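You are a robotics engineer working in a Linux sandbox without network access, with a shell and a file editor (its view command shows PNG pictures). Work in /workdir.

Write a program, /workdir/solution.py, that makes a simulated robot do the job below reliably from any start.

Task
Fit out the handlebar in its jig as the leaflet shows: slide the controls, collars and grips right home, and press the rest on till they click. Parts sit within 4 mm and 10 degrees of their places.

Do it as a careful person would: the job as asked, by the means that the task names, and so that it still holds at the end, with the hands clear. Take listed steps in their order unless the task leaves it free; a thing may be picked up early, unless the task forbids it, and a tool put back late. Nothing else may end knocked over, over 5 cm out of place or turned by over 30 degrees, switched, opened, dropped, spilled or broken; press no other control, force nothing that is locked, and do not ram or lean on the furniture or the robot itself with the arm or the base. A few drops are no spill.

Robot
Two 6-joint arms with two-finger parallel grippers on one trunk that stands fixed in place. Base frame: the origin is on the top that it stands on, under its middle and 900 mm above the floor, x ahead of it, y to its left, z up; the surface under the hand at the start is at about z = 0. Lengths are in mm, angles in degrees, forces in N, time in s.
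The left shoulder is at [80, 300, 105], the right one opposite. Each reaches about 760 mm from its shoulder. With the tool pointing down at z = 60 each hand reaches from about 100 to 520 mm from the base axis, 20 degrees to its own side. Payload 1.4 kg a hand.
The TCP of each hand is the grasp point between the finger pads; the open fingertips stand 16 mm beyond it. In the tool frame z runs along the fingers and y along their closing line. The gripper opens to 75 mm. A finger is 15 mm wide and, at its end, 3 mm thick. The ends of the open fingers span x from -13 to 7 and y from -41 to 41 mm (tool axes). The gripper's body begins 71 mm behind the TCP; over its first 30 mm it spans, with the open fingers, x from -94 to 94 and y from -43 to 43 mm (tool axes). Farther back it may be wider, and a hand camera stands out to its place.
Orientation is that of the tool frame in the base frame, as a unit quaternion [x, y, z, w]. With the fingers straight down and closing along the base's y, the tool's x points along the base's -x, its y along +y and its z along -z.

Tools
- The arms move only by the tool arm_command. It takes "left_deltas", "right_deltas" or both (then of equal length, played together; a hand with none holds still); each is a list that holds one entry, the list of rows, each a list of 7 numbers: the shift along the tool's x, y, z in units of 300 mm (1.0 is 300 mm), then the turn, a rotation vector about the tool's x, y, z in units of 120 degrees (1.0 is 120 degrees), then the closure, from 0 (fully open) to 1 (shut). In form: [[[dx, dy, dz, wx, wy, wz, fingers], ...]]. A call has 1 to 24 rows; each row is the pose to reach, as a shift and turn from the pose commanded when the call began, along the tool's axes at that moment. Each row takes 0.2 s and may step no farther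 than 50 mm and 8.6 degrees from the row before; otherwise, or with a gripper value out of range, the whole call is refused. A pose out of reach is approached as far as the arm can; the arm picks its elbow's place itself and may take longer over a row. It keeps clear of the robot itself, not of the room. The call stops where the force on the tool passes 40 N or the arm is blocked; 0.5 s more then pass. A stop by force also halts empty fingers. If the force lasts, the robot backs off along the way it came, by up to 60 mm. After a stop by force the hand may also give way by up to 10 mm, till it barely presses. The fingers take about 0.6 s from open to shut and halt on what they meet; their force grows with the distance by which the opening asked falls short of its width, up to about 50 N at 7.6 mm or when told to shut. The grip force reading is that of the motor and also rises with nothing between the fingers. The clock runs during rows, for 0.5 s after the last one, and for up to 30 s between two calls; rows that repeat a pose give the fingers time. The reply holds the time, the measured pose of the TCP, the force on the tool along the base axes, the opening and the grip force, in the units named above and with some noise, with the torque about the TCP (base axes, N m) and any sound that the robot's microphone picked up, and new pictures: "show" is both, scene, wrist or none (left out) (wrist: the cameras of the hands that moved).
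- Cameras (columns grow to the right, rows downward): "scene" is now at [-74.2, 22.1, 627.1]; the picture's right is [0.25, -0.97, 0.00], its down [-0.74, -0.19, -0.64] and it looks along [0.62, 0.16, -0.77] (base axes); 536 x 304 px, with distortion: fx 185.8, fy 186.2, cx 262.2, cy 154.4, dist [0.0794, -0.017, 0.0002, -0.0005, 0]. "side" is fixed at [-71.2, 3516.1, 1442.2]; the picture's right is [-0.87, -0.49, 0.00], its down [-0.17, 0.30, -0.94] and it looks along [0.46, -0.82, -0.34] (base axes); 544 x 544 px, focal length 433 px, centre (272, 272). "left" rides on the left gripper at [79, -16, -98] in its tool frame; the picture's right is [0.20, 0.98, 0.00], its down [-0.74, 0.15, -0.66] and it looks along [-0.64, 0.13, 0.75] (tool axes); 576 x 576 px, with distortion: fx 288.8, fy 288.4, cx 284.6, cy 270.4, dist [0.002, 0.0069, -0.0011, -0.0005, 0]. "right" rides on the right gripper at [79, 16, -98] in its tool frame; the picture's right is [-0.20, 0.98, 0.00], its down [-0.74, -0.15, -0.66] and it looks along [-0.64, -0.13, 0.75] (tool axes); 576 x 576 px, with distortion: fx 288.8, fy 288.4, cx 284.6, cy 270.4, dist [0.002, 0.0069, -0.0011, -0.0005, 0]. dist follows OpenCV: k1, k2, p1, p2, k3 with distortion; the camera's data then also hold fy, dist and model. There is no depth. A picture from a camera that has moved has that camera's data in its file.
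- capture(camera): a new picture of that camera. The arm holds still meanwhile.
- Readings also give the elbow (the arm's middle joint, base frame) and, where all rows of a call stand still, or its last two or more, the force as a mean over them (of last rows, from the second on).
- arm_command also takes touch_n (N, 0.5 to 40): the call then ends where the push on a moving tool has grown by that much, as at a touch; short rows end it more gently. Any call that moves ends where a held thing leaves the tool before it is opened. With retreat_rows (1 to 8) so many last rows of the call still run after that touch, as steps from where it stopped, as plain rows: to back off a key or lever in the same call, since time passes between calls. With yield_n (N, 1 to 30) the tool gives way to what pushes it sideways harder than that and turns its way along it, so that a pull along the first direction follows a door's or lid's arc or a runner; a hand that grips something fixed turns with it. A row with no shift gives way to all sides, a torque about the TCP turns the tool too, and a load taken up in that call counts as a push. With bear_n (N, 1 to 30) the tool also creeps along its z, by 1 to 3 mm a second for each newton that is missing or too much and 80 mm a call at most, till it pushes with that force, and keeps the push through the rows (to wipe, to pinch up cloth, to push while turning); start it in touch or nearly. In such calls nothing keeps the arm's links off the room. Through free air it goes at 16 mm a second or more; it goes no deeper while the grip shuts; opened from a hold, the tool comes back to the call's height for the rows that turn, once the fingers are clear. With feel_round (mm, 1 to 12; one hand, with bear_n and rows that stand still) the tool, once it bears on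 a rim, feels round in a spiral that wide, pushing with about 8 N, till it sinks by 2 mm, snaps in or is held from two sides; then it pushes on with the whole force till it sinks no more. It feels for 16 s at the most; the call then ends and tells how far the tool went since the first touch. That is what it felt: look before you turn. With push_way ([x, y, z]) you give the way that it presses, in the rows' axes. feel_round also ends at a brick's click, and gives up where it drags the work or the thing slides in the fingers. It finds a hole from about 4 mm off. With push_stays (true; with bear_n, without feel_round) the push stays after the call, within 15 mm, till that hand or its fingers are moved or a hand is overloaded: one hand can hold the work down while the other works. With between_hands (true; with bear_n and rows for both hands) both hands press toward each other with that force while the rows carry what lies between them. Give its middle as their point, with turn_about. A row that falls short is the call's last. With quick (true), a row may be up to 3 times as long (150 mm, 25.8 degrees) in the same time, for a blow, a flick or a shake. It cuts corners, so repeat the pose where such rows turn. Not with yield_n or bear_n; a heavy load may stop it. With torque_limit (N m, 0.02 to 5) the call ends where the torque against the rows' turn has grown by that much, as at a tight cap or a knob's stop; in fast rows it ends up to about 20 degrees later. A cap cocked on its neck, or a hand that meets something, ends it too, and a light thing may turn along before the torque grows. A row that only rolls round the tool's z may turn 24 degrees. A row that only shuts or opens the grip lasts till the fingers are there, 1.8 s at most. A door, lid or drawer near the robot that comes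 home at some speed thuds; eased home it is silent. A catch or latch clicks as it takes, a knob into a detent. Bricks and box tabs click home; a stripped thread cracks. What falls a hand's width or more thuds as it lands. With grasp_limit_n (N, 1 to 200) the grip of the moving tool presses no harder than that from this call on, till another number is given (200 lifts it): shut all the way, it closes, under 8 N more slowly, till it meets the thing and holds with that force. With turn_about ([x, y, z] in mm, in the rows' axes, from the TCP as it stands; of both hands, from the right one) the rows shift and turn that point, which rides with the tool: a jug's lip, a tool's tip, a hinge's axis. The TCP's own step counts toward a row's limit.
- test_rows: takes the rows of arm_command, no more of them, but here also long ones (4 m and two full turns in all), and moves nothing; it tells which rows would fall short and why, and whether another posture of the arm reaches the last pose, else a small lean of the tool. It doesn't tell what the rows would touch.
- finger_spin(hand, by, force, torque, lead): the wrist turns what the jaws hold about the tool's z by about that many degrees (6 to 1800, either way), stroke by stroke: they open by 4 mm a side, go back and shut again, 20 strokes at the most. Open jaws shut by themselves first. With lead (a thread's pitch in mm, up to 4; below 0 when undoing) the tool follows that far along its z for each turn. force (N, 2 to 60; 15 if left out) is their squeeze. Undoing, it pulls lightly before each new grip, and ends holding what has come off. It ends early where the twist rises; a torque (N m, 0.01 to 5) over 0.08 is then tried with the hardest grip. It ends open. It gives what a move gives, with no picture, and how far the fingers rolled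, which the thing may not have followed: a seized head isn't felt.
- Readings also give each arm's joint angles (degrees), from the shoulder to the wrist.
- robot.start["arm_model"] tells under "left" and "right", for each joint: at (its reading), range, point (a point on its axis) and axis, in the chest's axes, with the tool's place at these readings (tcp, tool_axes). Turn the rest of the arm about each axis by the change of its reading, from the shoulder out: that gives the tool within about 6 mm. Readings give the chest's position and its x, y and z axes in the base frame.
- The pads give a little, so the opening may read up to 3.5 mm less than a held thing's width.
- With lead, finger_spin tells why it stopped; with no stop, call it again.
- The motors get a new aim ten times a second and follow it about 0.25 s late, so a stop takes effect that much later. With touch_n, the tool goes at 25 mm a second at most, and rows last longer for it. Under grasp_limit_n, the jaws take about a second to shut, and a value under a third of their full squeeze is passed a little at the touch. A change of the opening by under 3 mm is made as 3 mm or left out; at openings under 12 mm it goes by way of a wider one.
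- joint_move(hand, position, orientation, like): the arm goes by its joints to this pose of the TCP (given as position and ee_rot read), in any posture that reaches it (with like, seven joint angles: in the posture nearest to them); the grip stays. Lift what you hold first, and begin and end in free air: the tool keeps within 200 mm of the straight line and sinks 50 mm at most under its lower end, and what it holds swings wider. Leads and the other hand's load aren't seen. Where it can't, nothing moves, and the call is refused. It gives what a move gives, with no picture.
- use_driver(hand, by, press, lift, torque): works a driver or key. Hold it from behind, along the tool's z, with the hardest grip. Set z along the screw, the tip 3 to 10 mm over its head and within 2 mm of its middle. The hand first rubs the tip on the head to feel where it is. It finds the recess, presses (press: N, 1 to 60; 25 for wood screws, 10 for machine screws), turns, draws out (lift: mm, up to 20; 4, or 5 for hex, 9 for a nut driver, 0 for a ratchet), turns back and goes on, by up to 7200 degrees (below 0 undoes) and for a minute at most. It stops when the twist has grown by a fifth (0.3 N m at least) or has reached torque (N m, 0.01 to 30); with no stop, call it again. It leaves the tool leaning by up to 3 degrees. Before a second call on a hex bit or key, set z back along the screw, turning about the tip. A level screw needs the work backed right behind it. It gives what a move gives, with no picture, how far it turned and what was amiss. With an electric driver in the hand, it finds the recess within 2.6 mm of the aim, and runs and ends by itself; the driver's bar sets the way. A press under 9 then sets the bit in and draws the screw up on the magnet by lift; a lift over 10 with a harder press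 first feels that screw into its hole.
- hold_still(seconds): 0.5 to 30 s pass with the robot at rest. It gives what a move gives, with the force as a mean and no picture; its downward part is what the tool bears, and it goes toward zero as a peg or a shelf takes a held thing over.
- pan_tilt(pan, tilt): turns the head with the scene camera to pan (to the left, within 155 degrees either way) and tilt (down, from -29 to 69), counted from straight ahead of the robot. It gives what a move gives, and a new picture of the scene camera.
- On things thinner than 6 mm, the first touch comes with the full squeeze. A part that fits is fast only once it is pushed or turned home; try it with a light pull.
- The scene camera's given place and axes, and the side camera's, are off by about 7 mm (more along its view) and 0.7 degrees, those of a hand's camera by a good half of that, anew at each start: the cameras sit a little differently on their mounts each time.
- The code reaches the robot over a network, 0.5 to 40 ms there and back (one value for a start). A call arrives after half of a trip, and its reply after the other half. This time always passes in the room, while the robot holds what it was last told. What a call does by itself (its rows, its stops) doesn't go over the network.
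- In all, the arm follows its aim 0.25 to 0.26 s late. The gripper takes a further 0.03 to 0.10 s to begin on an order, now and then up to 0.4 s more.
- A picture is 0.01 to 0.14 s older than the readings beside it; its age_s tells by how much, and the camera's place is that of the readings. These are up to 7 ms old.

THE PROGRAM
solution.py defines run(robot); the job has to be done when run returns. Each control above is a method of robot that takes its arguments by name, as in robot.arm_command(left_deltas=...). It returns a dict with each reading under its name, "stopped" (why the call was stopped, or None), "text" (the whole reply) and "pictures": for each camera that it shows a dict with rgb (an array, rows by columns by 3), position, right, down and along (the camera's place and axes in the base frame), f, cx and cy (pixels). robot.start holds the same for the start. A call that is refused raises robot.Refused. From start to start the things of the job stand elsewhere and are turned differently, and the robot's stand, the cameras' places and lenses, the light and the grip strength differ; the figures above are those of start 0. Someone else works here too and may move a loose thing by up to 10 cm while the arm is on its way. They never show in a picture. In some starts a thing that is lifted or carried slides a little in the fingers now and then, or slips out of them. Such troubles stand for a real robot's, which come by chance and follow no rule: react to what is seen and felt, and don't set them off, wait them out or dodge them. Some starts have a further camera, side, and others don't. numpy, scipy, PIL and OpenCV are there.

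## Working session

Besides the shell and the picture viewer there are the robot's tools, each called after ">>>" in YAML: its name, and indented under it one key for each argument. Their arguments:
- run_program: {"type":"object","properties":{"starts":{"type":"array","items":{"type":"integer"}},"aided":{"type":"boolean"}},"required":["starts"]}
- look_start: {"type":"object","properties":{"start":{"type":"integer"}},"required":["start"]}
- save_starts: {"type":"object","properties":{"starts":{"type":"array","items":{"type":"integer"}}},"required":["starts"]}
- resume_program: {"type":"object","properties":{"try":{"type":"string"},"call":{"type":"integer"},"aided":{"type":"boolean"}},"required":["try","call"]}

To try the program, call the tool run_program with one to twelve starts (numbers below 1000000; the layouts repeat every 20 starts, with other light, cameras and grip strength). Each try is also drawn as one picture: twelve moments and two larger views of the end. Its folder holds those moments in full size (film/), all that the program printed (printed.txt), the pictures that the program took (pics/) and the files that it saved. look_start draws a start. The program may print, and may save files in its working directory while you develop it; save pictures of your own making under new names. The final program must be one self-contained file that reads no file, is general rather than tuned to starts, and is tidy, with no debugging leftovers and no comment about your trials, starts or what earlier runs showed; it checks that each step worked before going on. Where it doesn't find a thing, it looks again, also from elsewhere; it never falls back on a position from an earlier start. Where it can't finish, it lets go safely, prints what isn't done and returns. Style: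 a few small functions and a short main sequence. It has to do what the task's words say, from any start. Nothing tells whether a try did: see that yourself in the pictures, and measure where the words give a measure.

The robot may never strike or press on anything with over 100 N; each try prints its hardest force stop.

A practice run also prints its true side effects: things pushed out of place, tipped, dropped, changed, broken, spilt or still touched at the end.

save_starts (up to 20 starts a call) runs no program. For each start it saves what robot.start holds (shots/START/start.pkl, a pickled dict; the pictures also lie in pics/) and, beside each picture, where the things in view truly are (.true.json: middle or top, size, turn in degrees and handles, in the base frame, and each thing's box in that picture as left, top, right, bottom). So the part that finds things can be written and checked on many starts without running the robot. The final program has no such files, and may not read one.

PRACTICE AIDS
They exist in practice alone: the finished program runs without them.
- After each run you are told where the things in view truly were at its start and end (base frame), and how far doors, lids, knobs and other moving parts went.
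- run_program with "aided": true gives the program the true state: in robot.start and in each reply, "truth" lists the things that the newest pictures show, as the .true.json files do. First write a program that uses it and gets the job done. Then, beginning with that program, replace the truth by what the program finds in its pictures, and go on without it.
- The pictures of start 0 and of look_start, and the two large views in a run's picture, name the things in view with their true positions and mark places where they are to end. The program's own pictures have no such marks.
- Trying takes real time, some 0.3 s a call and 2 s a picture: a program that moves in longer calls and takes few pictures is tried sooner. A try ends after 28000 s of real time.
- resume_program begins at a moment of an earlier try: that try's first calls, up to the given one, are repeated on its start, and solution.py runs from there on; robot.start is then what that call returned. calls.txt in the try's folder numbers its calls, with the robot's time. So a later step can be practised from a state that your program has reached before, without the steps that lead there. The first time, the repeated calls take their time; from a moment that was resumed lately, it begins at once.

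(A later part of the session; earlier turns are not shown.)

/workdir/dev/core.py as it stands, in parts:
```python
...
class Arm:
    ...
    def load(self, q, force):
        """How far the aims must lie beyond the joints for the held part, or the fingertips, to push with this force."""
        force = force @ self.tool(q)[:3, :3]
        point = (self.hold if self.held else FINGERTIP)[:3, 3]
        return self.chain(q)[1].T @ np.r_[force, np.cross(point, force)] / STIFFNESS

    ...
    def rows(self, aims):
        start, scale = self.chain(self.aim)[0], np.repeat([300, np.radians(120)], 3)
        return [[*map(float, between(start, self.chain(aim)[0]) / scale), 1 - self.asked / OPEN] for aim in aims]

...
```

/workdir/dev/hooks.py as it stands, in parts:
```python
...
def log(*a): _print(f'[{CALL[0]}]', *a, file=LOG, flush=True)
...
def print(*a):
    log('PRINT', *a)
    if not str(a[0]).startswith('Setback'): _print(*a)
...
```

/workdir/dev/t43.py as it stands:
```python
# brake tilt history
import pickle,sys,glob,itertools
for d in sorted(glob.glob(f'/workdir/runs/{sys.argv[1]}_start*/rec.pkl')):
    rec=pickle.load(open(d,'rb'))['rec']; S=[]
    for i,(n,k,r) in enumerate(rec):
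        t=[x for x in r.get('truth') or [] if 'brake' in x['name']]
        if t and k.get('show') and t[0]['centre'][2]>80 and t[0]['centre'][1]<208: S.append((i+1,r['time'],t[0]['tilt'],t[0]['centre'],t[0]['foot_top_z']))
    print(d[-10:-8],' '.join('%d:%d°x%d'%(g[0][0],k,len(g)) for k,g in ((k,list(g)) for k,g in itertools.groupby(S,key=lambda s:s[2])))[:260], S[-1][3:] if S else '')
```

```bash
cd /workdir; python dev/t31.py 020 | cut -c1-220; grep -h "PRINT Setback" runs/020_*/log.txt | sed 's/\[[0-9]*\] //' | sort | uniq -c | sort -rn; python dev/t43.py 020 | cut -c1-200
```

```text
light switch  tries 1 1 1 1 1 1 1 1 1 2 1 1    d -0.6  1.3 -0.3 sd  0.5  0.7  0.6 | pick -0.6  1.2  0.4 sd  0.9  1.6  0.5 
bell          tries 1 1 1 1 1 1 1 1 1 1 1 1    d -0.4 -0.6 -1.1 sd  0.4  0.5  0.4 | pick  0.2  0.1 -0.2 sd  0.5  0.5  0.3 
throttle      tries 1 1 1 1 1 1 1 1 1 1 1 1    d -0.9 -0.3 -0.1 sd  0.8  1.2  0.4 | pick -0.7 -1.0 -0.2 sd  2.0  1.7  0.9 
brake lever   tries 1 1 1 1 1 1 1 1 1 1 1 1    d -1.1  0.5  0.9 sd  0.9  0.9  0.4 | pick -1.4  0.6  0.2 sd  1.1  0.9  0.7 
right collar  tries 1 1 1 1 1 1 1 1 1 1 1 1    d -0.4 -0.5  0.9 sd  0.8  0.9  0.7 | pick -0.3  2.5  0.8 sd  1.1  1.0  0.7 
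left collar   tries 1 1 1 1 1 1 1 1 1 1 1 1    d -1.0  0.6  0.4 sd  1.0  0.9  0.5 | pick -0.5 -0.9 -0.4 sd  0.9  0.7  0.4 
right grip    tries 1 1 1 1 1 1 1 7 1 1 1 1    d -0.1 -0.8  0.5 sd  0.7  0.4  0.8 | pick -0.3  0.6 -0.3 sd  1.6  1.5  0.8 29.6 29.8 29.2 29.4 29.7 29.8 30.1 29.7 30.4 30.4 29.9 30.6
left grip     tries 16 1 1 1 1 1 1 1 1 1 1 1   d -1.4  1.3  1.0 sd  0.6  0.7  0.6 | pick -1.1 -0.1  0.0 sd  0.9  1.0  0.5 29.6 30.2 30.0 30.0 29.7 30.0 30.1 30.0 29.4 29.7 30.6 30.0
right end cap tries 1 1 1 1 1 1 2 1 1 1        d -0.4 -1.1  0.3 sd  0.4  0.7  0.6 | pick -0.4 -1.0 -0.1 sd  0.9  1.1  0.3 
left end cap  tries 1 1 1 1 1 1 1 1 1 1        d -0.2  0.8  0.2 sd  0.5  0.6  1.2 | pick -1.1  0.0  0.2 sd  0.8  0.4  0.3 
display       tries 1 1 1 1 1 1 1 1 1 1        d -0.1  0.8  0.1 sd  0.3  0.3  0.3 | pick  0.0  2.2  1.4 sd  0.7  1.4  0.7 
cover         tries 1 1 1 1 1 1 1 2 2 2        d -0.5  0.3  0.6 sd  0.3  0.4  0.2 | pick -2.6  1.0  0.1 sd  1.2  0.7  0.5 
key           tries 1 1 4 1 1 1 3 2 1 2        d -2.5  0.3  2.2 sd  0.6  0.5  0.7 | pick -4.0  0.1  0.9 sd  1.2  0.9  0.2 
lamp          tries 1 1 1 1 1 1 1 1 1 1        d  0.8  0.7  0.2 sd  0.4  0.8  0.5 | pick  2.2 -1.7  0.0 sd  1.0  1.5  0.7 
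right signal  tries 1 1 1 4 1 1 40 1 1 1       d -0.1 -0.2  0.2 sd  0.3  1.8  0.9 | pick -0.9 -0.3  0.7 sd  0.7  0.9  0.2 
left signal   tries 1 1 1 2 1 1 1 1 1          d -0.1  0.8  1.0 sd  0.4  1.1  0.8 | pick  1.0  2.6  0.6 sd  2.4  1.4  0.4 
     22 PRINT Setback: the fingers missed the right end cap.
     10 PRINT Setback: the right signal does not go on.
      9 PRINT Setback: the hand met something on its way.
      4 PRINT Setback: the key is not home.
      3 PRINT Setback: the left grip does not go on.
      3 PRINT Setback: the key does not click.
      1 PRINT Setback: there is no room to take the left end cap.
      1 PRINT Setback: the right grip does not go on.
      1 PRINT Setback: the left grip sticks on the bar.
      1 PRINT Setback: the hand does not get to the light switch.
      1 PRINT Setback: the hand does not get to the key.
      1 PRINT Setback: the fingers missed the left end cap.
39 145:0°x1 150:8°x8 168:9°x20 219:10°x71 424:11°x3 ([227.0, 148.0, 90.0], [62.0, 118.0])
46 138:1°x1 143:10°x136 ([267.0, 201.0, 86.0], [60.0, 113.0])
47 139:2°x1 144:10°x126 ([268.0, 200.0, 86.0], [60.0, 113.0])
50 143:2°x1 145:3°x3 154:9°x27 225:10°x140 ([267.0, 200.0, 86.0], [60.0, 113.0])
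64 142:1°x1 147:10°x23 201:9°x1 206:10°x122 593:11°x1 602:10°x4 ([268.0, 201.0, 86.0], [60.0, 113.0])
65 149:1°x1 154:10°x131 ([267.0, 201.0, 86.0], [60.0, 113.0])
66 132:1°x1 137:9°x26 203:10°x103 ([268.0, 201.0, 86.0], [60.0, 113.0])
67 139:1°x1 144:10°x348 ([267.0, 202.0, 86.0], [60.0, 113.0])
68 150:1°x1 155:10°x131 ([267.0, 201.0, 86.0], [60.0, 113.0])
69 136:1°x1 141:10°x126 ([268.0, 201.0, 86.0], [60.0, 113.0])
70 142:2°x1 147:9°x30 223:10°x43 ([268.0, 201.0, 87.0], [60.0, 113.0])
71 140:1°x1 145:9°x26 210:10°x116 ([268.0, 201.0, 86.0], [60.0, 113.0])
```

```bash
cd /workdir; for s in 46 47 50 39 64 65 66 67 68 69 70 71; do echo "== $s: $(grep "PRINT Setback" runs/020_start$s/log.txt | sed 's/PRINT Setback: the//' | tr '\n' ' ' | cut -c1-600)"; done; cat dev/lg.sh
```

```text
== 46: [272]  fingers missed the right end cap. 
== 47: [268]  fingers missed the right end cap. 
== 50: [288]  fingers missed the right end cap. [313] re is no room to take the left end cap. [466]  key does not click. [489]  key is not home. [515]  key is not home. [528]  hand does not get to the key. 
== 39: [287]  left grip does not go on. [324]  left grip does not go on. [361]  left grip does not go on. [406]  left grip sticks on the bar. [410]  hand met something on its way. [414]  hand met something on its way. [418]  hand met something on its way. [422]  hand met something on its way. [426]  hand met something on its way. [430]  hand met something on its way. 
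== 64: [276]  fingers missed the right end cap. [496]  hand met something on its way. [500]  hand met something on its way. [504]  hand met something on its way. 
== 65: [277]  fingers missed the right end cap. 
== 66: [257]  fingers missed the right end cap. [269]  fingers missed the right end cap. [280]  fingers missed the right end cap. [291]  fingers missed the right end cap. 
== 67: [247]  right grip does not go on. [331]  fingers missed the right end cap. [491]  key does not click. [519]  key is not home. [546]  key is not home. [675]  right signal does not go on. [729]  right signal does not go on. [778]  right signal does not go on. [831]  right signal does not go on. [886]  right signal does not go on. [937]  right signal does not go on. [986]  right signal does not go on. [1037]  right signal does not go on. [1094]  right signal does not go on. [1143]  right signal does not go on. 
== 68: [34]  hand does not get to the light switch. 
== 69: [261]  fingers missed the right end cap. 
== 70: [273]  fingers missed the right end cap. [284]  fingers missed the right end cap. [297]  fingers missed the right end cap. [308]  fingers missed the right end cap. [319]  fingers missed the right end cap. [332]  fingers missed the right end cap. [344]  fingers missed the right end cap. [358]  fingers missed the right end cap. [369]  fingers missed the right end cap. [384]  fingers missed the right end cap. 
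== 71: [264]  fingers missed the right end cap. [299]  fingers missed the left end cap. [458]  key does not click. 
#!/bin/bash
# lg.sh run lo hi [step]
awk -v lo=$2 -v hi=$3 '{n=$1; gsub(/[][]/,"",n); if (n+0>=lo && n+0<=hi) print}' /workdir/runs/$1/log.txt | grep -v -E "survey|TEXT stops so far: [0-9]+$" | sed 's/light switch/switch/; s/brake lever/brake/; s/right /R/; s/left /L/; s/  */ /g; s/\[ /[/g; s/true-est/d/; s/\.0 tilt/ t/; s/yaw //' | cut -c1-${W:-190}
```

```bash
cd /workdir; W=170 dev/lg.sh 020_start70 260 300 | grep -v "TEXT joint F"; echo; W=170 dev/lg.sh 020_start46 258 290 | grep -v "TEXT joint F"; python - <<'EOF'
import pickle
for s,c in ((70,273),(46,272),(66,257),(47,268)):
    rec=pickle.load(open(f'/workdir/runs/020_start{s}/rec.pkl','rb'))['rec']
    print(s,[(r['right_opening'],r['right_gripper_force']) for n,k,r in rec[c-2:c+1]])
EOF
```

```text
[260] held Lgrip q j50 j54 87 87 rel [-1. 0.2 1. 0.3 -0.5 -0.6] tcp [0.3 3.4 8.5] f [2.3 5. -0.2] op 32.2 d [0. -1.2 1. ] -136 t 89
[260] >> let_go
[265] seen Lgrip q j52 j50 91 rel [-0. -0.8 -1.4 -0.7 -0.8 -0.2] tcp [-3.3 9.5 50.6] f [-2.1 0.1 -3. ] op 42.1 d [0. 0.8 0.4] 176 t 90
[265] >> pick
[265] PLAN Rend cap right t 559.9 lean 30 [88, 90] 31.4 merit 1.50 
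[267] seen Rend cap q j60 j61 68 rel [-9. -111.9 -66.5 0.1 -0. 0.3] tcp [2.5 11.2 42.9] f [0.2 -0.1 2. ] op 47.1 d [-1. -0.1 0.5] 8 t 90
[270] seen Rend cap q j63 j67 67 rel [-8.6 -111.8 -66. 0.1 -0. -0.1] tcp [-2.2 10.4 10.2] f [0.4 -1. 1.3] op 47.1 d [-1.4 -0.2 0. ] 8 t 90
[272] seen Rend cap q j57 j56 66 rel [-8.3 -111.7 -65.9 0.1 0. -0.2] tcp [-0.3 10.6 10.3] f [3. -0.9 0.1] op 47.1 d [-1.7 -0.3 -0.1] 8 t 90
[273] SETBACK in pick the fingers missed the Rend cap
[273] PRINT Setback: the fingers missed the Rend cap.
[273] >> recover
[276] >> recover
[279] >> pick
[279] PLAN Rend cap right t 582.7 lean 30 [90, 90] 31.4 merit 1.33 
[281] seen Rend cap q j60 j63 70 rel [-9.3 -111.7 -66.6 0.1 -0. 0.3] tcp [-1. 9.7 43.5] f [1.4 -1.2 1.3] op 47.6 d [-0.7 -0.3 0.6] 174 t 90
[283] seen Rend cap q j62 j59 64 rel [-8.8 -112.3 -66.1 0. 0. 0.2] tcp [-0.9 10.3 10.1] f [-1.1 0.6 1.5] op 47.6 d [-1.2 0.3 0.1] 174 t 90
[284] SETBACK in pick the fingers missed the Rend cap
[284] PRINT Setback: the fingers missed the Rend cap.
[284] >> recover
[287] >> recover
[290] >> pick
[290] PLAN Rend cap right t 598.9 lean 30 [90, 90] 31.4 merit 1.50 
[292] seen Rend cap q j62 j61 71 rel [-10.1 -112.1 -66.4 0.1 -0. 0.3] tcp [-0.9 11.1 43.2] f [0.6 -0.2 0.9] op 47.6 d [0.1 0.1 0.4] 174 t 90
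[294] seen Rend cap q j55 j58 65 rel [-9.8 -111.9 -66.1 0. -0. -0.2] tcp [-3.6 10.5 9.3] f [0. -0.6 0.8] op 47.6 d [-0.2 -0.1 0.1] 174 t 90
[296] seen Rend cap q j58 j56 66 rel [-10.3 -112.9 -66. -0. 0. -0.9] tcp [0.2 10.4 8.7] f [1.7 0.5 -0.2] op 47.6 d [0.3 0.9 -0. ] 174 t 90
[297] SETBACK in pick the fingers missed the Rend cap
[297] PRINT Setback: the fingers missed the Rend cap.
[297] >> recover
[300] >> recover

[262] seen Lgrip q j52 j49 93 rel [-0.1 -0.7 -1.8 -0.5 1.7 -0.2] tcp [-3.4 6.3 47.6] f [-2.6 -1.1 -2.2] op 42.2 d [0.1 0.7 0.8] 0 t 90
[262] >> pick
[262] PLAN Rend cap right t 550.8 lean 30 [91, 90] 31.4 merit 1.50 
[264] seen Rend cap q j70 72 rel [-10. -110.2 -66.4 0.1 -0. -0. ] tcp [-0.1 14.7 40.9] f [0.1 -1.3 1.5] op 47.2 d [0. -1.8 0.4] 1 t 90
[267] seen Rend cap q j66 66 rel [-10.2 -110.7 -65.7 -0. -0. -0.5] tcp [-0.8 12.1 6.7] f [-0.6 -1.9 1.7] op 47.2 d [0.2 -1.3 -0.3] 1 t 90
[269] seen Rend cap q j67 68 rel [-10.4 -111. -65.6 -0. 0. -0.8] tcp [-0.4 11.3 7.6] f [0.2 -0.6 -2. ] op 47.2 d [0.4 -1. -0.4] 1 t 90
[271] seen Rend cap q j70 72 rel [-10. -110.9 -65.6 0. -0. -0.5] tcp [1. 10.3 8.1] f [1.1 -1. -0.2] op 47.2 d [-0. -1.1 -0.4] 1 t 90
[272] SETBACK in pick the fingers missed the Rend cap
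[272] PRINT Setback: the fingers missed the Rend cap.
[272] >> recover
[275] >> recover
[278] >> pick
[278] PLAN Rend cap right t 578.4 lean 30 [90, 90] 31.4 merit 1.50 
[280] seen Rend cap q j69 70 rel [-10.5 -110.4 -66.5 0. 0. -0.1] tcp [-1.5 9.8 43.6] f [0. -1.7 1.1] op 47.8 d [0.5 -1.6 0.5] 174 t 90
[283] seen Rend cap q j64 j68 69 rel [-10.9 -111.3 -66. -0. -0. -0.4] tcp [-0.6 9.1 11.3] f [-0.7 0.1 0.9] op 47.8 d [0.9 -0.7 -0. ] 174 t 90
[285] seen Rend cap q j70 69 rel [-10.8 -111.5 -65.9 -0. 0. -0.7] tcp [-1. 9.4 12.1] f [1.7 0.2 1. ] op 47.8 d [0.8 -0.5 -0.1] 174 t 90
[287] seen Rend cap q j67 69 rel [-11.2 -111.4 -65.9 0. 0. -0.8] tcp [-0.1 10.9 10.2] f [-0.3 0.8 1.2] op 47.8 d [1.2 -0.6 -0.1] 174 t 90
[290] held Rend cap q j70 73 71 rel [-12.1 -111.1 -32.5 -0.4 -0. -0.4] tcp [0.1 10.9 10.2] f [-0.3 1.4 -1.3] op 30.7 d [1.1 -0.9 -0.5] 3 t 90
70 [(47.1, 0.2), (33.8, 55.8), (33.8, 56.2)]
46 [(47.2, 0.0), (33.8, 50.3), (33.8, 49.8)]
66 [(47.1, 0.1), (33.8, 49.7), (33.8, 49.7)]
47 [(47.0, 0.0), (33.7, 58.5), (33.7, 58.2)]
```

```bash
cd /workdir; cat > dev/t72.py <<'EOF'
# picks of a part: lean, true tcp in the part's frame before the grip, opening after
import re,sys,glob,pickle,numpy as np
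name=sys.argv[1]; rows=[]
for run in sys.argv[2:]:
  for f in sorted(glob.glob(f'/workdir/runs/{run}_*/log.txt')):
    rec=pickle.load(open(f.replace('log.txt','rec.pkl'),'rb'))['rec']; on=False; last=None
    for l in open(f):
        m=re.match(r'\[(\d+)\] PLAN (.*) (left|right) t \S+ lean (\d+) yaw \[(.*)\] (\S+)',l)
        if m: on=name in m[2] and m[6]!='0'; side=m[3]; lean=int(m[4]); last=None; nm=m[2]
        if not on: continue
        m=re.match(r'\[(\d+)\] (held|seen) (.*) q (.*) rel \[(.*?)\] tcp \[(.*?)\].* op (\S+)(?: true-est \[(.*)\] yaw (\S+) tilt (\S+))?',l)
        if m and m[2]=='seen': last=int(m[1]),np.array(m[6].split(),float),np.array((m[8] or '0 0 0').split(),float)
        if last and (m and m[2]=='held' or 'fingers missed' in l):
            rows.append((nm[0],lean,round(last[1][2],1),last[1][1],last[2][2],rec[last[0]][2][side+'_opening'],f.split('/')[3][:3]+':'+f.split('/')[3][-2:])); on=False
import itertools
for k,g in itertools.groupby(sorted(rows),key=lambda r:r[:2]): print(k,' '.join('z%.1f/y%.0f:%.1f'%(r[2],r[3],r[5]) for r in g))
EOF
python dev/t72.py cap 017 020; python dev/t72.py collar 017 020; grep -n "end cap\|collar" dev/src_v4/b_things.py
```

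```text
('l', 18) z9.1/y8:30.8 z9.7/y9:33.6 z10.1/y8:30.9 z10.1/y8:31.1 z10.2/y8:31.0 z10.4/y8:30.8 z10.5/y9:30.8 z10.6/y8:30.7 z10.6/y9:30.8 z10.6/y10:31.0 z10.9/y8:30.8 z11.0/y9:30.9 z11.0/y9:30.8 z11.1/y9:30.7 z11.3/y8:30.7 z11.3/y10:30.9 z11.5/y9:30.8 z11.6/y10:30.8 z11.7/y9:30.8 z12.2/y8:30.7 z12.3/y8:30.8
('r', 30) z7.0/y12:33.9 z7.2/y10:33.9 z7.2/y11:33.6 z7.4/y11:33.8 z8.1/y10:33.8 z8.3/y12:33.7 z8.4/y10:33.8 z8.5/y11:30.9 z8.6/y14:33.8 z8.7/y10:33.8 z8.7/y13:33.8 z8.8/y12:34.0 z8.8/y13:33.6 z8.8/y13:33.8 z8.9/y11:30.9 z8.9/y12:33.8 z9.0/y11:33.7 z9.1/y10:33.8 z9.1/y11:33.8 z9.2/y10:33.8 z9.2/y10:33.8 z9.2/y11:33.6 z9.2/y11:33.8 z9.4/y11:30.8 z9.4/y11:33.6 z9.4/y11:33.8 z9.4/y12:30.9 z9.5/y10:30.8 z9.7/y10:30.8 z9.9/y10:30.8 z10.0/y12:33.8 z10.1/y10:33.8 z10.2/y9:30.8 z10.2/y11:30.7 z10.3/y11:33.8 z10.4/y9:30.8 z10.5/y10:30.7 z10.5/y11:33.8 z10.5/y12:33.8 z10.8/y11:30.7 z10.9/y10:30.6 z10.9/y10:30.6 z11.4/y9:30.8
('l', 10) z13.2/y4:30.6
('l', 20) z11.2/y7:30.6 z11.5/y7:30.5 z11.6/y7:30.7 z11.9/y6:30.6 z12.3/y6:30.6 z12.4/y6:30.5 z12.5/y5:30.5
('l', 30) z9.7/y10:30.5 z9.8/y9:30.7 z10.0/y10:30.8 z10.2/y9:30.4 z10.7/y9:30.6 z10.7/y9:30.8 z10.7/y10:30.6 z10.7/y11:30.6 z11.0/y10:30.6 z11.0/y10:30.6 z11.1/y10:30.3 z11.3/y9:30.6 z11.4/y10:30.4 z11.8/y10:30.4 z11.8/y10:30.5
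('r', 20) z10.9/y6:30.6 z10.9/y6:30.4 z11.1/y6:30.6 z11.2/y6:30.6 z11.3/y6:30.7 z11.4/y6:30.6 z11.5/y6:30.7 z11.6/y6:30.8 z11.8/y6:30.3 z12.0/y5:30.4 z12.0/y6:30.6 z12.0/y7:30.5 z12.1/y6:30.5 z12.1/y7:30.5 z12.6/y7:30.6 z12.7/y5:30.5 z12.7/y6:30.6 z12.7/y6:30.6 z12.8/y6:30.7 z12.9/y6:30.6
('r', 30) z10.1/y9:30.5 z11.1/y10:30.4 z11.4/y8:30.4
148:        *pair("collar", COLLAR, [(0.14, 0.48, 0.29)], 97, holds((0, 2, -3.5), 31.4, [-90], [30, 20, 10])),
150:        *pair("end cap", CAP, [(0.54, 0.13, 0.08)], BAR_END, holds((0, 3.5, -4.5), 31.4, [-90], [30, 24, 18])),
163:    """The parts one by one, but the end caps together: pressed against each other, they don't push the jig along.
```

```bash
cd /workdir; python dev/rp.py /tmp/a.png 2 3 020_start70:267:150,200,450,520 :272 :283; W=170 dev/lg.sh 020_start39 236 330 | grep -v "TEXT joint F"
```

```text
[237] seen Lgrip q 78 rel [132.8 135.7 -66.2 -0. 0. -0.2] tcp [-1.4 -2.7 34.9] f [-2.9 -1.4 -0.5] op 48.6 d [-0.8 0.3 1.2] 180 t 90
[240] seen Lgrip q 72 rel [133.3 136.9 -65.8 -0. -0. -0.2] tcp [1.5 0.5 3.6] f [-0.2 -0.5 1.8] op 48.6 d [-1.3 -0.9 0.8] 180 t 90
[242] seen Lgrip q 70 rel [133.1 136.9 -65.7 0.1 -0. -0.2] tcp [1. 3.3 6. ] f [-0.1 -0.5 -0.8] op 48.6 d [-1.1 -0.9 0.7] 180 t 90
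[244] seen Lgrip q 70 rel [133.2 136.2 -65.5 -0. -0. -0.3] tcp [0.9 3.7 4. ] f [0.5 -0.3 -0.1] op 48.6 d [-1.2 -0.2 0.5] 180 t 90
[245] TEXT arm_c stopped in row 2 (Lhand): the held thing left the tool; the commanded pose is now the measured one F [0.8, -1.1, -0.8] [-0.4, 0.1, -1.0]
[248] held Lgrip q 78 79 rel [130.8 140.4 -33. 0.3 0.5 0.4] tcp [-0. 4. 4.5] f [-0.1 -0.3 -2. ] op 29.6 d [-0.8 -0.4 0. ] 16 t 90
[250] held Lgrip q j57 j56 73 72 rel [-1. 128.2 2.2 0.3 -0.3 0.3] tcp [0. 4.1 4.6] f [1.5 -0.1 0.5] op 29.6 d [-2. -0.2 0.8] -175 t 90
[250] >> thread
[252] held Lgrip q j54 j55 76 72 rel [-0.9 116.7 0.2 0.4 0. 1. ] tcp [-0.1 4.2 4.7] f [2.3 2.2 0.7] op 29.6 d [-2.1 2.3 1.8] -153 t 90
[254] held Lgrip q j47 j49 73 73 rel [-0.5 104.2 0.9 0.1 -0.1 1.1] tcp [-0.1 4.1 4.8] f [1. 2.7 -0.4] op 29.6 d [-1.5 1.8 2.1] -172 t 90
[254] >> thread
[256] held Lgrip q j53 j52 74 75 rel [-1.9 114.5 3.9 0. 0.2 0.1] tcp [-0.1 4. 4.8] f [-2.1 -0.6 -2.2] op 29.6 d [-1.1 0.5 1.1] 179 t 90
[258] held Lgrip q j51 j52 77 77 rel [-2. 115.3 4.5 0.3 0. 0.3] tcp [-0.1 4. 4.7] f [0.2 1. -0.2] op 29.6 d [-1. 0.7 1.5] -163 t 90
[260] held Lgrip q j52 j53 73 73 rel [-0.3 114.4 3.1 0.2 0.2 0.3] tcp [-0.1 4. 4.7] f [0.6 1.2 0.5] op 29.6 d [-1.7 1.6 1.9] -167 t 90
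[265] held Lgrip q j48 j48 78 78 rel [1.7 106.4 -2. -7.4 -0.3 -0.2] tcp [-0.2 2.2 5.7] f [-0.4 0.8 -2. ] op 29.6 d [-1.7 2.6 3. ] 105 t 97
[265] >> thread
[267] held Lgrip q j48 j48 75 75 rel [1. 112.7 4.1 -0.2 -0.3 -0.5] tcp [-0.2 2.1 5.6] f [-1. 0.6 -1.7] op 29.6 d [-3. 1.3 2.9] 171 t 90
[269] held Lgrip q j52 j52 77 77 rel [0.7 112.9 3.8 -0.3 0.3 -0.2] tcp [-0.2 2.1 5.6] f [0.3 0.2 -0.1] op 29.6 d [-2.7 1.1 2.2] 176 t 90
[271] held Lgrip q j51 j54 78 77 rel [0. 112.2 3.3 -0.1 0.5 0.3] tcp [-0.3 2. 5.5] f [0. -0.2 -0.3] op 29.6 d [-2. 1.8 2.7] -176 t 90
[273] held Lgrip q j56 j60 78 80 rel [1.3 112.5 3.9 -0.1 0.3 0.2] tcp [-0.3 2. 5.5] f [0. -0.5 -0.5] op 29.6 d [-2.3 2.5 2.1] -174 t 90
[278] held Lgrip q j50 j50 76 77 rel [1.7 107.1 -2.1 -7.5 0.4 0. ] tcp [-0.4 -0.1 6.2] f [1.3 4.5 0.2] op 29.6 d [-1.7 1.9 3.1] 109 t 97
[278] >> thread
[280] held Lgrip q 76 76 rel [0.1 113. 4.2 -0.4 -0.5 0.1] tcp [-0.4 -0.1 6.1] f [1.3 1. 0.8] op 29.6 d [-1.1 -1. 2.8] 171 t 91
[282] held Lgrip q 76 77 rel [-1.3 112.3 3.2 -0.3 0. 0.1] tcp [-0.4 -0.1 6.1] f [0.7 0.3 0. ] op 29.6 d [-1.7 -1.3 2.8] 173 t 90
[287] held Lgrip q 71 70 rel [-1. 107.5 0.5 -2.5 -0.2 0.2] tcp [-0.5 -1.5 6.5] f [0.9 3. -0.3] op 29.6 d [-2. 0.5 3.5] 145 t 92
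[287] PRINT Setback: the Lgrip does not go on.
[287] >> recover
[289] held Lgrip q 71 68 rel [-1. 109.1 0.6 -2.2 -0.1 0.5] tcp [-0.5 -1.6 6.4] f [0. 0.7 0. ] op 29.6 d [-2. -1.1 3.4] 145 t 92
[292] held Lgrip q 69 66 rel [-0.7 123.3 -0.3 -0.2 0.2 0.7] tcp [-0.4 -1.6 6.2] f [-0.6 -2.1 0.9] op 29.6 d [-2.3 -2.3 2.3] 175 t 90
[292] >> thread
[294] held Lgrip q 71 71 rel [1.7 112.9 2.8 -0.3 0.4 0.4] tcp [-0.5 -1.6 6.3] f [-1.6 1. -3. ] op 29.6 d [-2.7 -0.9 2.2] 174 t 90
[299] held Lgrip q 64 64 rel [1.9 107.3 1.8 0.5 0.3 0.1] tcp [-0.6 -2.5 6.5] f [-0.1 1.9 0.6] op 29.6 d [-2.9 -0.3 3.2] -158 t 89
[299] >> thread
[301] held Lgrip q 66 64 rel [-4. 111.8 4.2 0.2 0. 0. ] tcp [-0.5 -2.5 6.4] f [2.4 -0.7 0.6] op 29.6 d [-2. -1.8 2.8] -172 t 90
[303] held Lgrip q 66 65 rel [-3.1 113.8 3.4 -0. 0.1 0.1] tcp [-0.5 -2.5 6.4] f [-0.3 0. -0.4] op 29.6 d [-2.9 -1.8 2.6] -179 t 90
[308] held Lgrip q 69 77 rel [-4.2 108. 0.9 -1.4 0.1 0.4] tcp [-0.6 -3.5 6.4] f [0.1 2.8 0.1] op 29.6 d [-2.8 0. 3.1] 155 t 91
[308] >> thread
[310] held Lgrip q 79 77 rel [-0.5 113. 2.3 -0.5 0.4 -0. ] tcp [-0.5 -3.6 6.4] f [-1.6 0.1 -2.4] op 29.6 d [-3.5 -3. 1.7] 168 t 90
[315] held Lgrip q 74 75 rel [-1.7 107.4 2.2 0.6 -0. 0.6] tcp [-0.5 -4.1 6.4] f [-0.1 2.6 -0.6] op 29.6 d [-3.3 -0.4 2.8] -157 t 89
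[315] >> thread
[317] held Lgrip q 77 75 rel [0.5 112.8 2. -2.5 -0. -0.4] tcp [-0.7 -4.9 7. ] f [-0.3 -0.6 -1.3] op 29.6 d [-3.5 -2.8 3. ] 174 t 90
[319] held Lgrip q 75 78 rel [-0.3 112.9 2.7 -0.2 0. 0.1] tcp [-0.6 -4.9 7.1] f [0. -0.7 -0.7] op 29.6 d [-2.7 -2.9 3.3] -134 t 88
[324] held Lgrip q 75 77 rel [-1.9 107.4 2.3 0.8 -0.2 1.1] tcp [-0.5 -5. 6.7] f [0.2 3.5 -0.1] op 29.6 d [-2.1 -0.4 2.7] -140 t 89
[324] PRINT Setback: the Lgrip does not go on.
[324] >> recover
[326] held Lgrip q 72 76 rel [-2.3 109. 3.1 1.3 -0.1 1.2] tcp [-0.5 -5. 6.6] f [0. 0.6 -0.4] op 29.6 d [-2.7 -2. 1.9] -140 t 89
[329] held Lgrip q 68 73 rel [-0.6 123.2 0.3 0.1 -0.3 0.7] tcp [-0.5 -4.9 6.6] f [-1.1 -1.5 -0.1] op 29.6 d [-2.4 -2.2 2.7] -165 t 89
[329] >> thread
```

View /tmp/a.png

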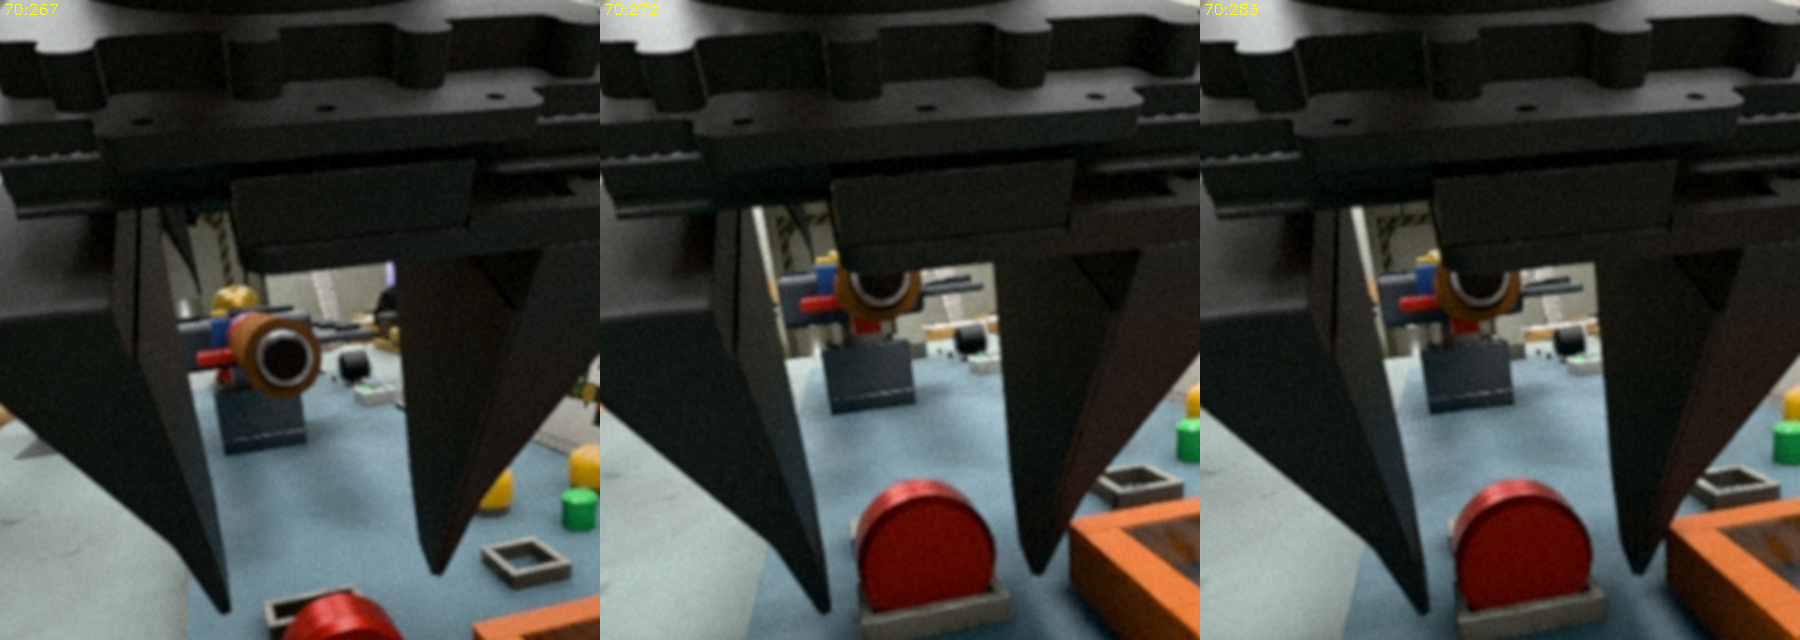

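```bash
cd /workdir; python dev/rp.py /tmp/a.png 2.5 3 -f 020_start39:250:130,150,400,500 :252 :271; W=170 dev/lg.sh 020_start67 200 275 | grep -v "TEXT joint F" | grep -E "held|PRINT|thread" | head -40
```

```text
[211] TEXT arm_c stopped in row 2 (Rhand): the held thing Lthe tool; the commanded pose is now the measured one F [-1.4, -0.6, -1.0] [0.2, 1.2, 2.2]
[214] held Rgrip q 77 76 rel [133. -171.9 -35.8 -0.3 0.8 -0.1] tcp [0.3 5. 7.5] f [0.3 0.7 -1.7] op 29.7 d [-3. -0.1 -1.2] -176 t 90
[216] held Rgrip q j56 j60 71 72 rel [-1.8 -123.3 4.1 0.3 -0.1 0.1] tcp [0.3 5.2 7.5] f [2.4 -0.4 1.3] op 29.7 d [-1.2 -1.7 1.9] -5 t 90
[216] >> thread
[218] held Rgrip q j60 j60 73 73 rel [-0.1 -113.5 0.4 -0.3 0.2 -0.1] tcp [0.3 5.1 7.5] f [-0.2 -0.9 0.8] op 29.7 d [-0.9 -1.5 1.6] -31 t 90
[220] held Rgrip q j59 j60 80 81 rel [2.8 -106.3 0.1 0.5 -0.7 -0.4] tcp [0.4 4.7 7.7] f [0.7 -3.8 0.5] op 29.7 d [-0.8 -1.7 1.9] 10 t 90
[220] >> thread
[222] held Rgrip q j62 j63 78 76 rel [-1.3 -112.2 3.4 0.1 0.2 0.4] tcp [0.4 4.7 7.6] f [-1.5 0.8 -2.5] op 29.7 d [-1.7 0.2 0.6] 5 t 90
[224] held Rgrip q j59 j61 78 75 rel [-0.4 -112.9 3.7 -0. 0.2 -0.1] tcp [0.4 4.7 7.7] f [0.1 1.9 -0.1] op 29.7 d [-1.6 -0.1 0.3] 0 t 90
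[229] held Rgrip q j58 j58 84 82 rel [1.3 -107.5 -2.7 8. -0.4 -0.6] tcp [0.5 2.8 8.6] f [0. -3.1 0.2] op 29.7 d [-1.3 -1.5 2.7] 75 t 98
[229] >> thread
[231] held Rgrip q j54 j61 82 81 rel [1.3 -110.3 3.9 0.7 0.1 0.3] tcp [0.5 2.7 8.5] f [-1.6 -1. -1.8] op 29.7 d [-1.3 -0.7 2.1] 18 t 90
[233] held Rgrip q j60 j57 79 79 rel [1.2 -113. 3.4 0.1 0.2 -0.3] tcp [0.5 2.7 8.5] f [1.1 0.6 -0.2] op 29.7 d [-1.2 -1. 1.6] -16 t 90
[238] held Rgrip q j60 j62 80 79 rel [2.9 -107.8 -2. 7.1 -0.5 -0.2] tcp [0.6 0.7 9. ] f [-0.2 -3.5 -1. ] op 29.7 d [-0.9 -0.2 3. ] 70 t 97
[238] >> thread
[240] held Rgrip q 80 79 rel [-2.7 -112.4 2.9 0.4 0.1 -0.1] tcp [0.6 0.8 9. ] f [-2.3 -2.5 -1.9] op 29.7 d [-1.3 2.4 3.1] 13 t 90
[242] held Rgrip q 77 77 rel [-1.4 -111.7 3.4 0.2 0. 0.1] tcp [0.6 0.8 9. ] f [0.2 -0.4 -0.2] op 29.7 d [-1.6 1.7 2.6] -2 t 90
[247] held Rgrip q 69 68 rel [-0.4 -107.8 1.5 1.3 -0.5 -0.2] tcp [0.6 -0. 9.1] f [0.8 -1.8 1.1] op 29.7 d [-0.6 0.8 3.5] 17 t 91
[247] PRINT Setback: the Rgrip does not go on.
[249] held Rgrip q 68 68 rel [0. -109.5 1.9 1. -0.7 -0.2] tcp [0.6 0. 9.2] f [-0.2 0.9 0. ] op 29.7 d [-1. 2.5 3.1] 17 t 91
[252] held Rgrip q 64 67 rel [-0.9 -123.9 0.5 0. -0.3 -0.4] tcp [0.6 0. 9.3] f [-0.5 0. 1.8] op 29.7 d [-2.1 2.9 3.5] -12 t 90
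[252] >> thread
[254] held Rgrip q 66 67 rel [2.3 -112.4 3.6 -0.1 0.1 -0. ] tcp [0.6 0. 9.3] f [-1.5 -2.8 -2.5] op 29.7 d [-0.3 2.4 3.4] -16 t 90
[259] held Rgrip q 77 81 rel [1.9 -108.2 1. 2.6 0.2 0.2] tcp [0.6 -1. 9.3] f [-1. -4. -0.8] op 29.7 d [0.1 0.2 3. ] 54 t 92
[259] >> thread
[261] held Rgrip q 82 81 rel [-3.8 -113.7 2.7 2.5 0.1 0.7] tcp [0.7 -2. 10.1] f [0.1 -0.6 -0.3] op 29.7 d [-0.2 3.7 3.3] 8 t 90
[263] held Rgrip q 80 82 rel [-3. -111.8 2.6 0.4 -0.1 0.1] tcp [0.7 -2. 10.4] f [0.7 -0.6 0. ] op 29.7 d [-0. 3.8 3.4] -56 t 88
[268] held Rgrip q 74 76 rel [-3.1 -107.8 3. 0.3 -0. -0.3] tcp [0.6 -2. 10. ] f [0. -3.4 1.4] op 29.7 d [0.1 0.8 4. ] -35 t 89
[268] >> thread
[270] held Rgrip q 73 78 rel [1.4 -112.6 3.4 0.2 -0.1 0.1] tcp [0.7 -2.1 10. ] f [1.4 2.5 -0.7] op 29.7 d [-0.4 4.6 2.6] -24 t 89
[272] held Rgrip q 72 74 rel [1.2 -112.4 3.7 0.3 0.1 -0. ] tcp [0.7 -2.1 10.1] f [-0.3 0. -0.8] op 29.7 d [-1.2 4.4 2.3] -22 t 89
[274] held Rgrip q 72 75 rel [0.4 -113.1 2.3 0.1 0.2 -0. ] tcp [0.7 -2.1 10.1] f [0.2 1.1 -0.7] op 29.7 d [-0.4 4.1 2.7] -27 t 89
```

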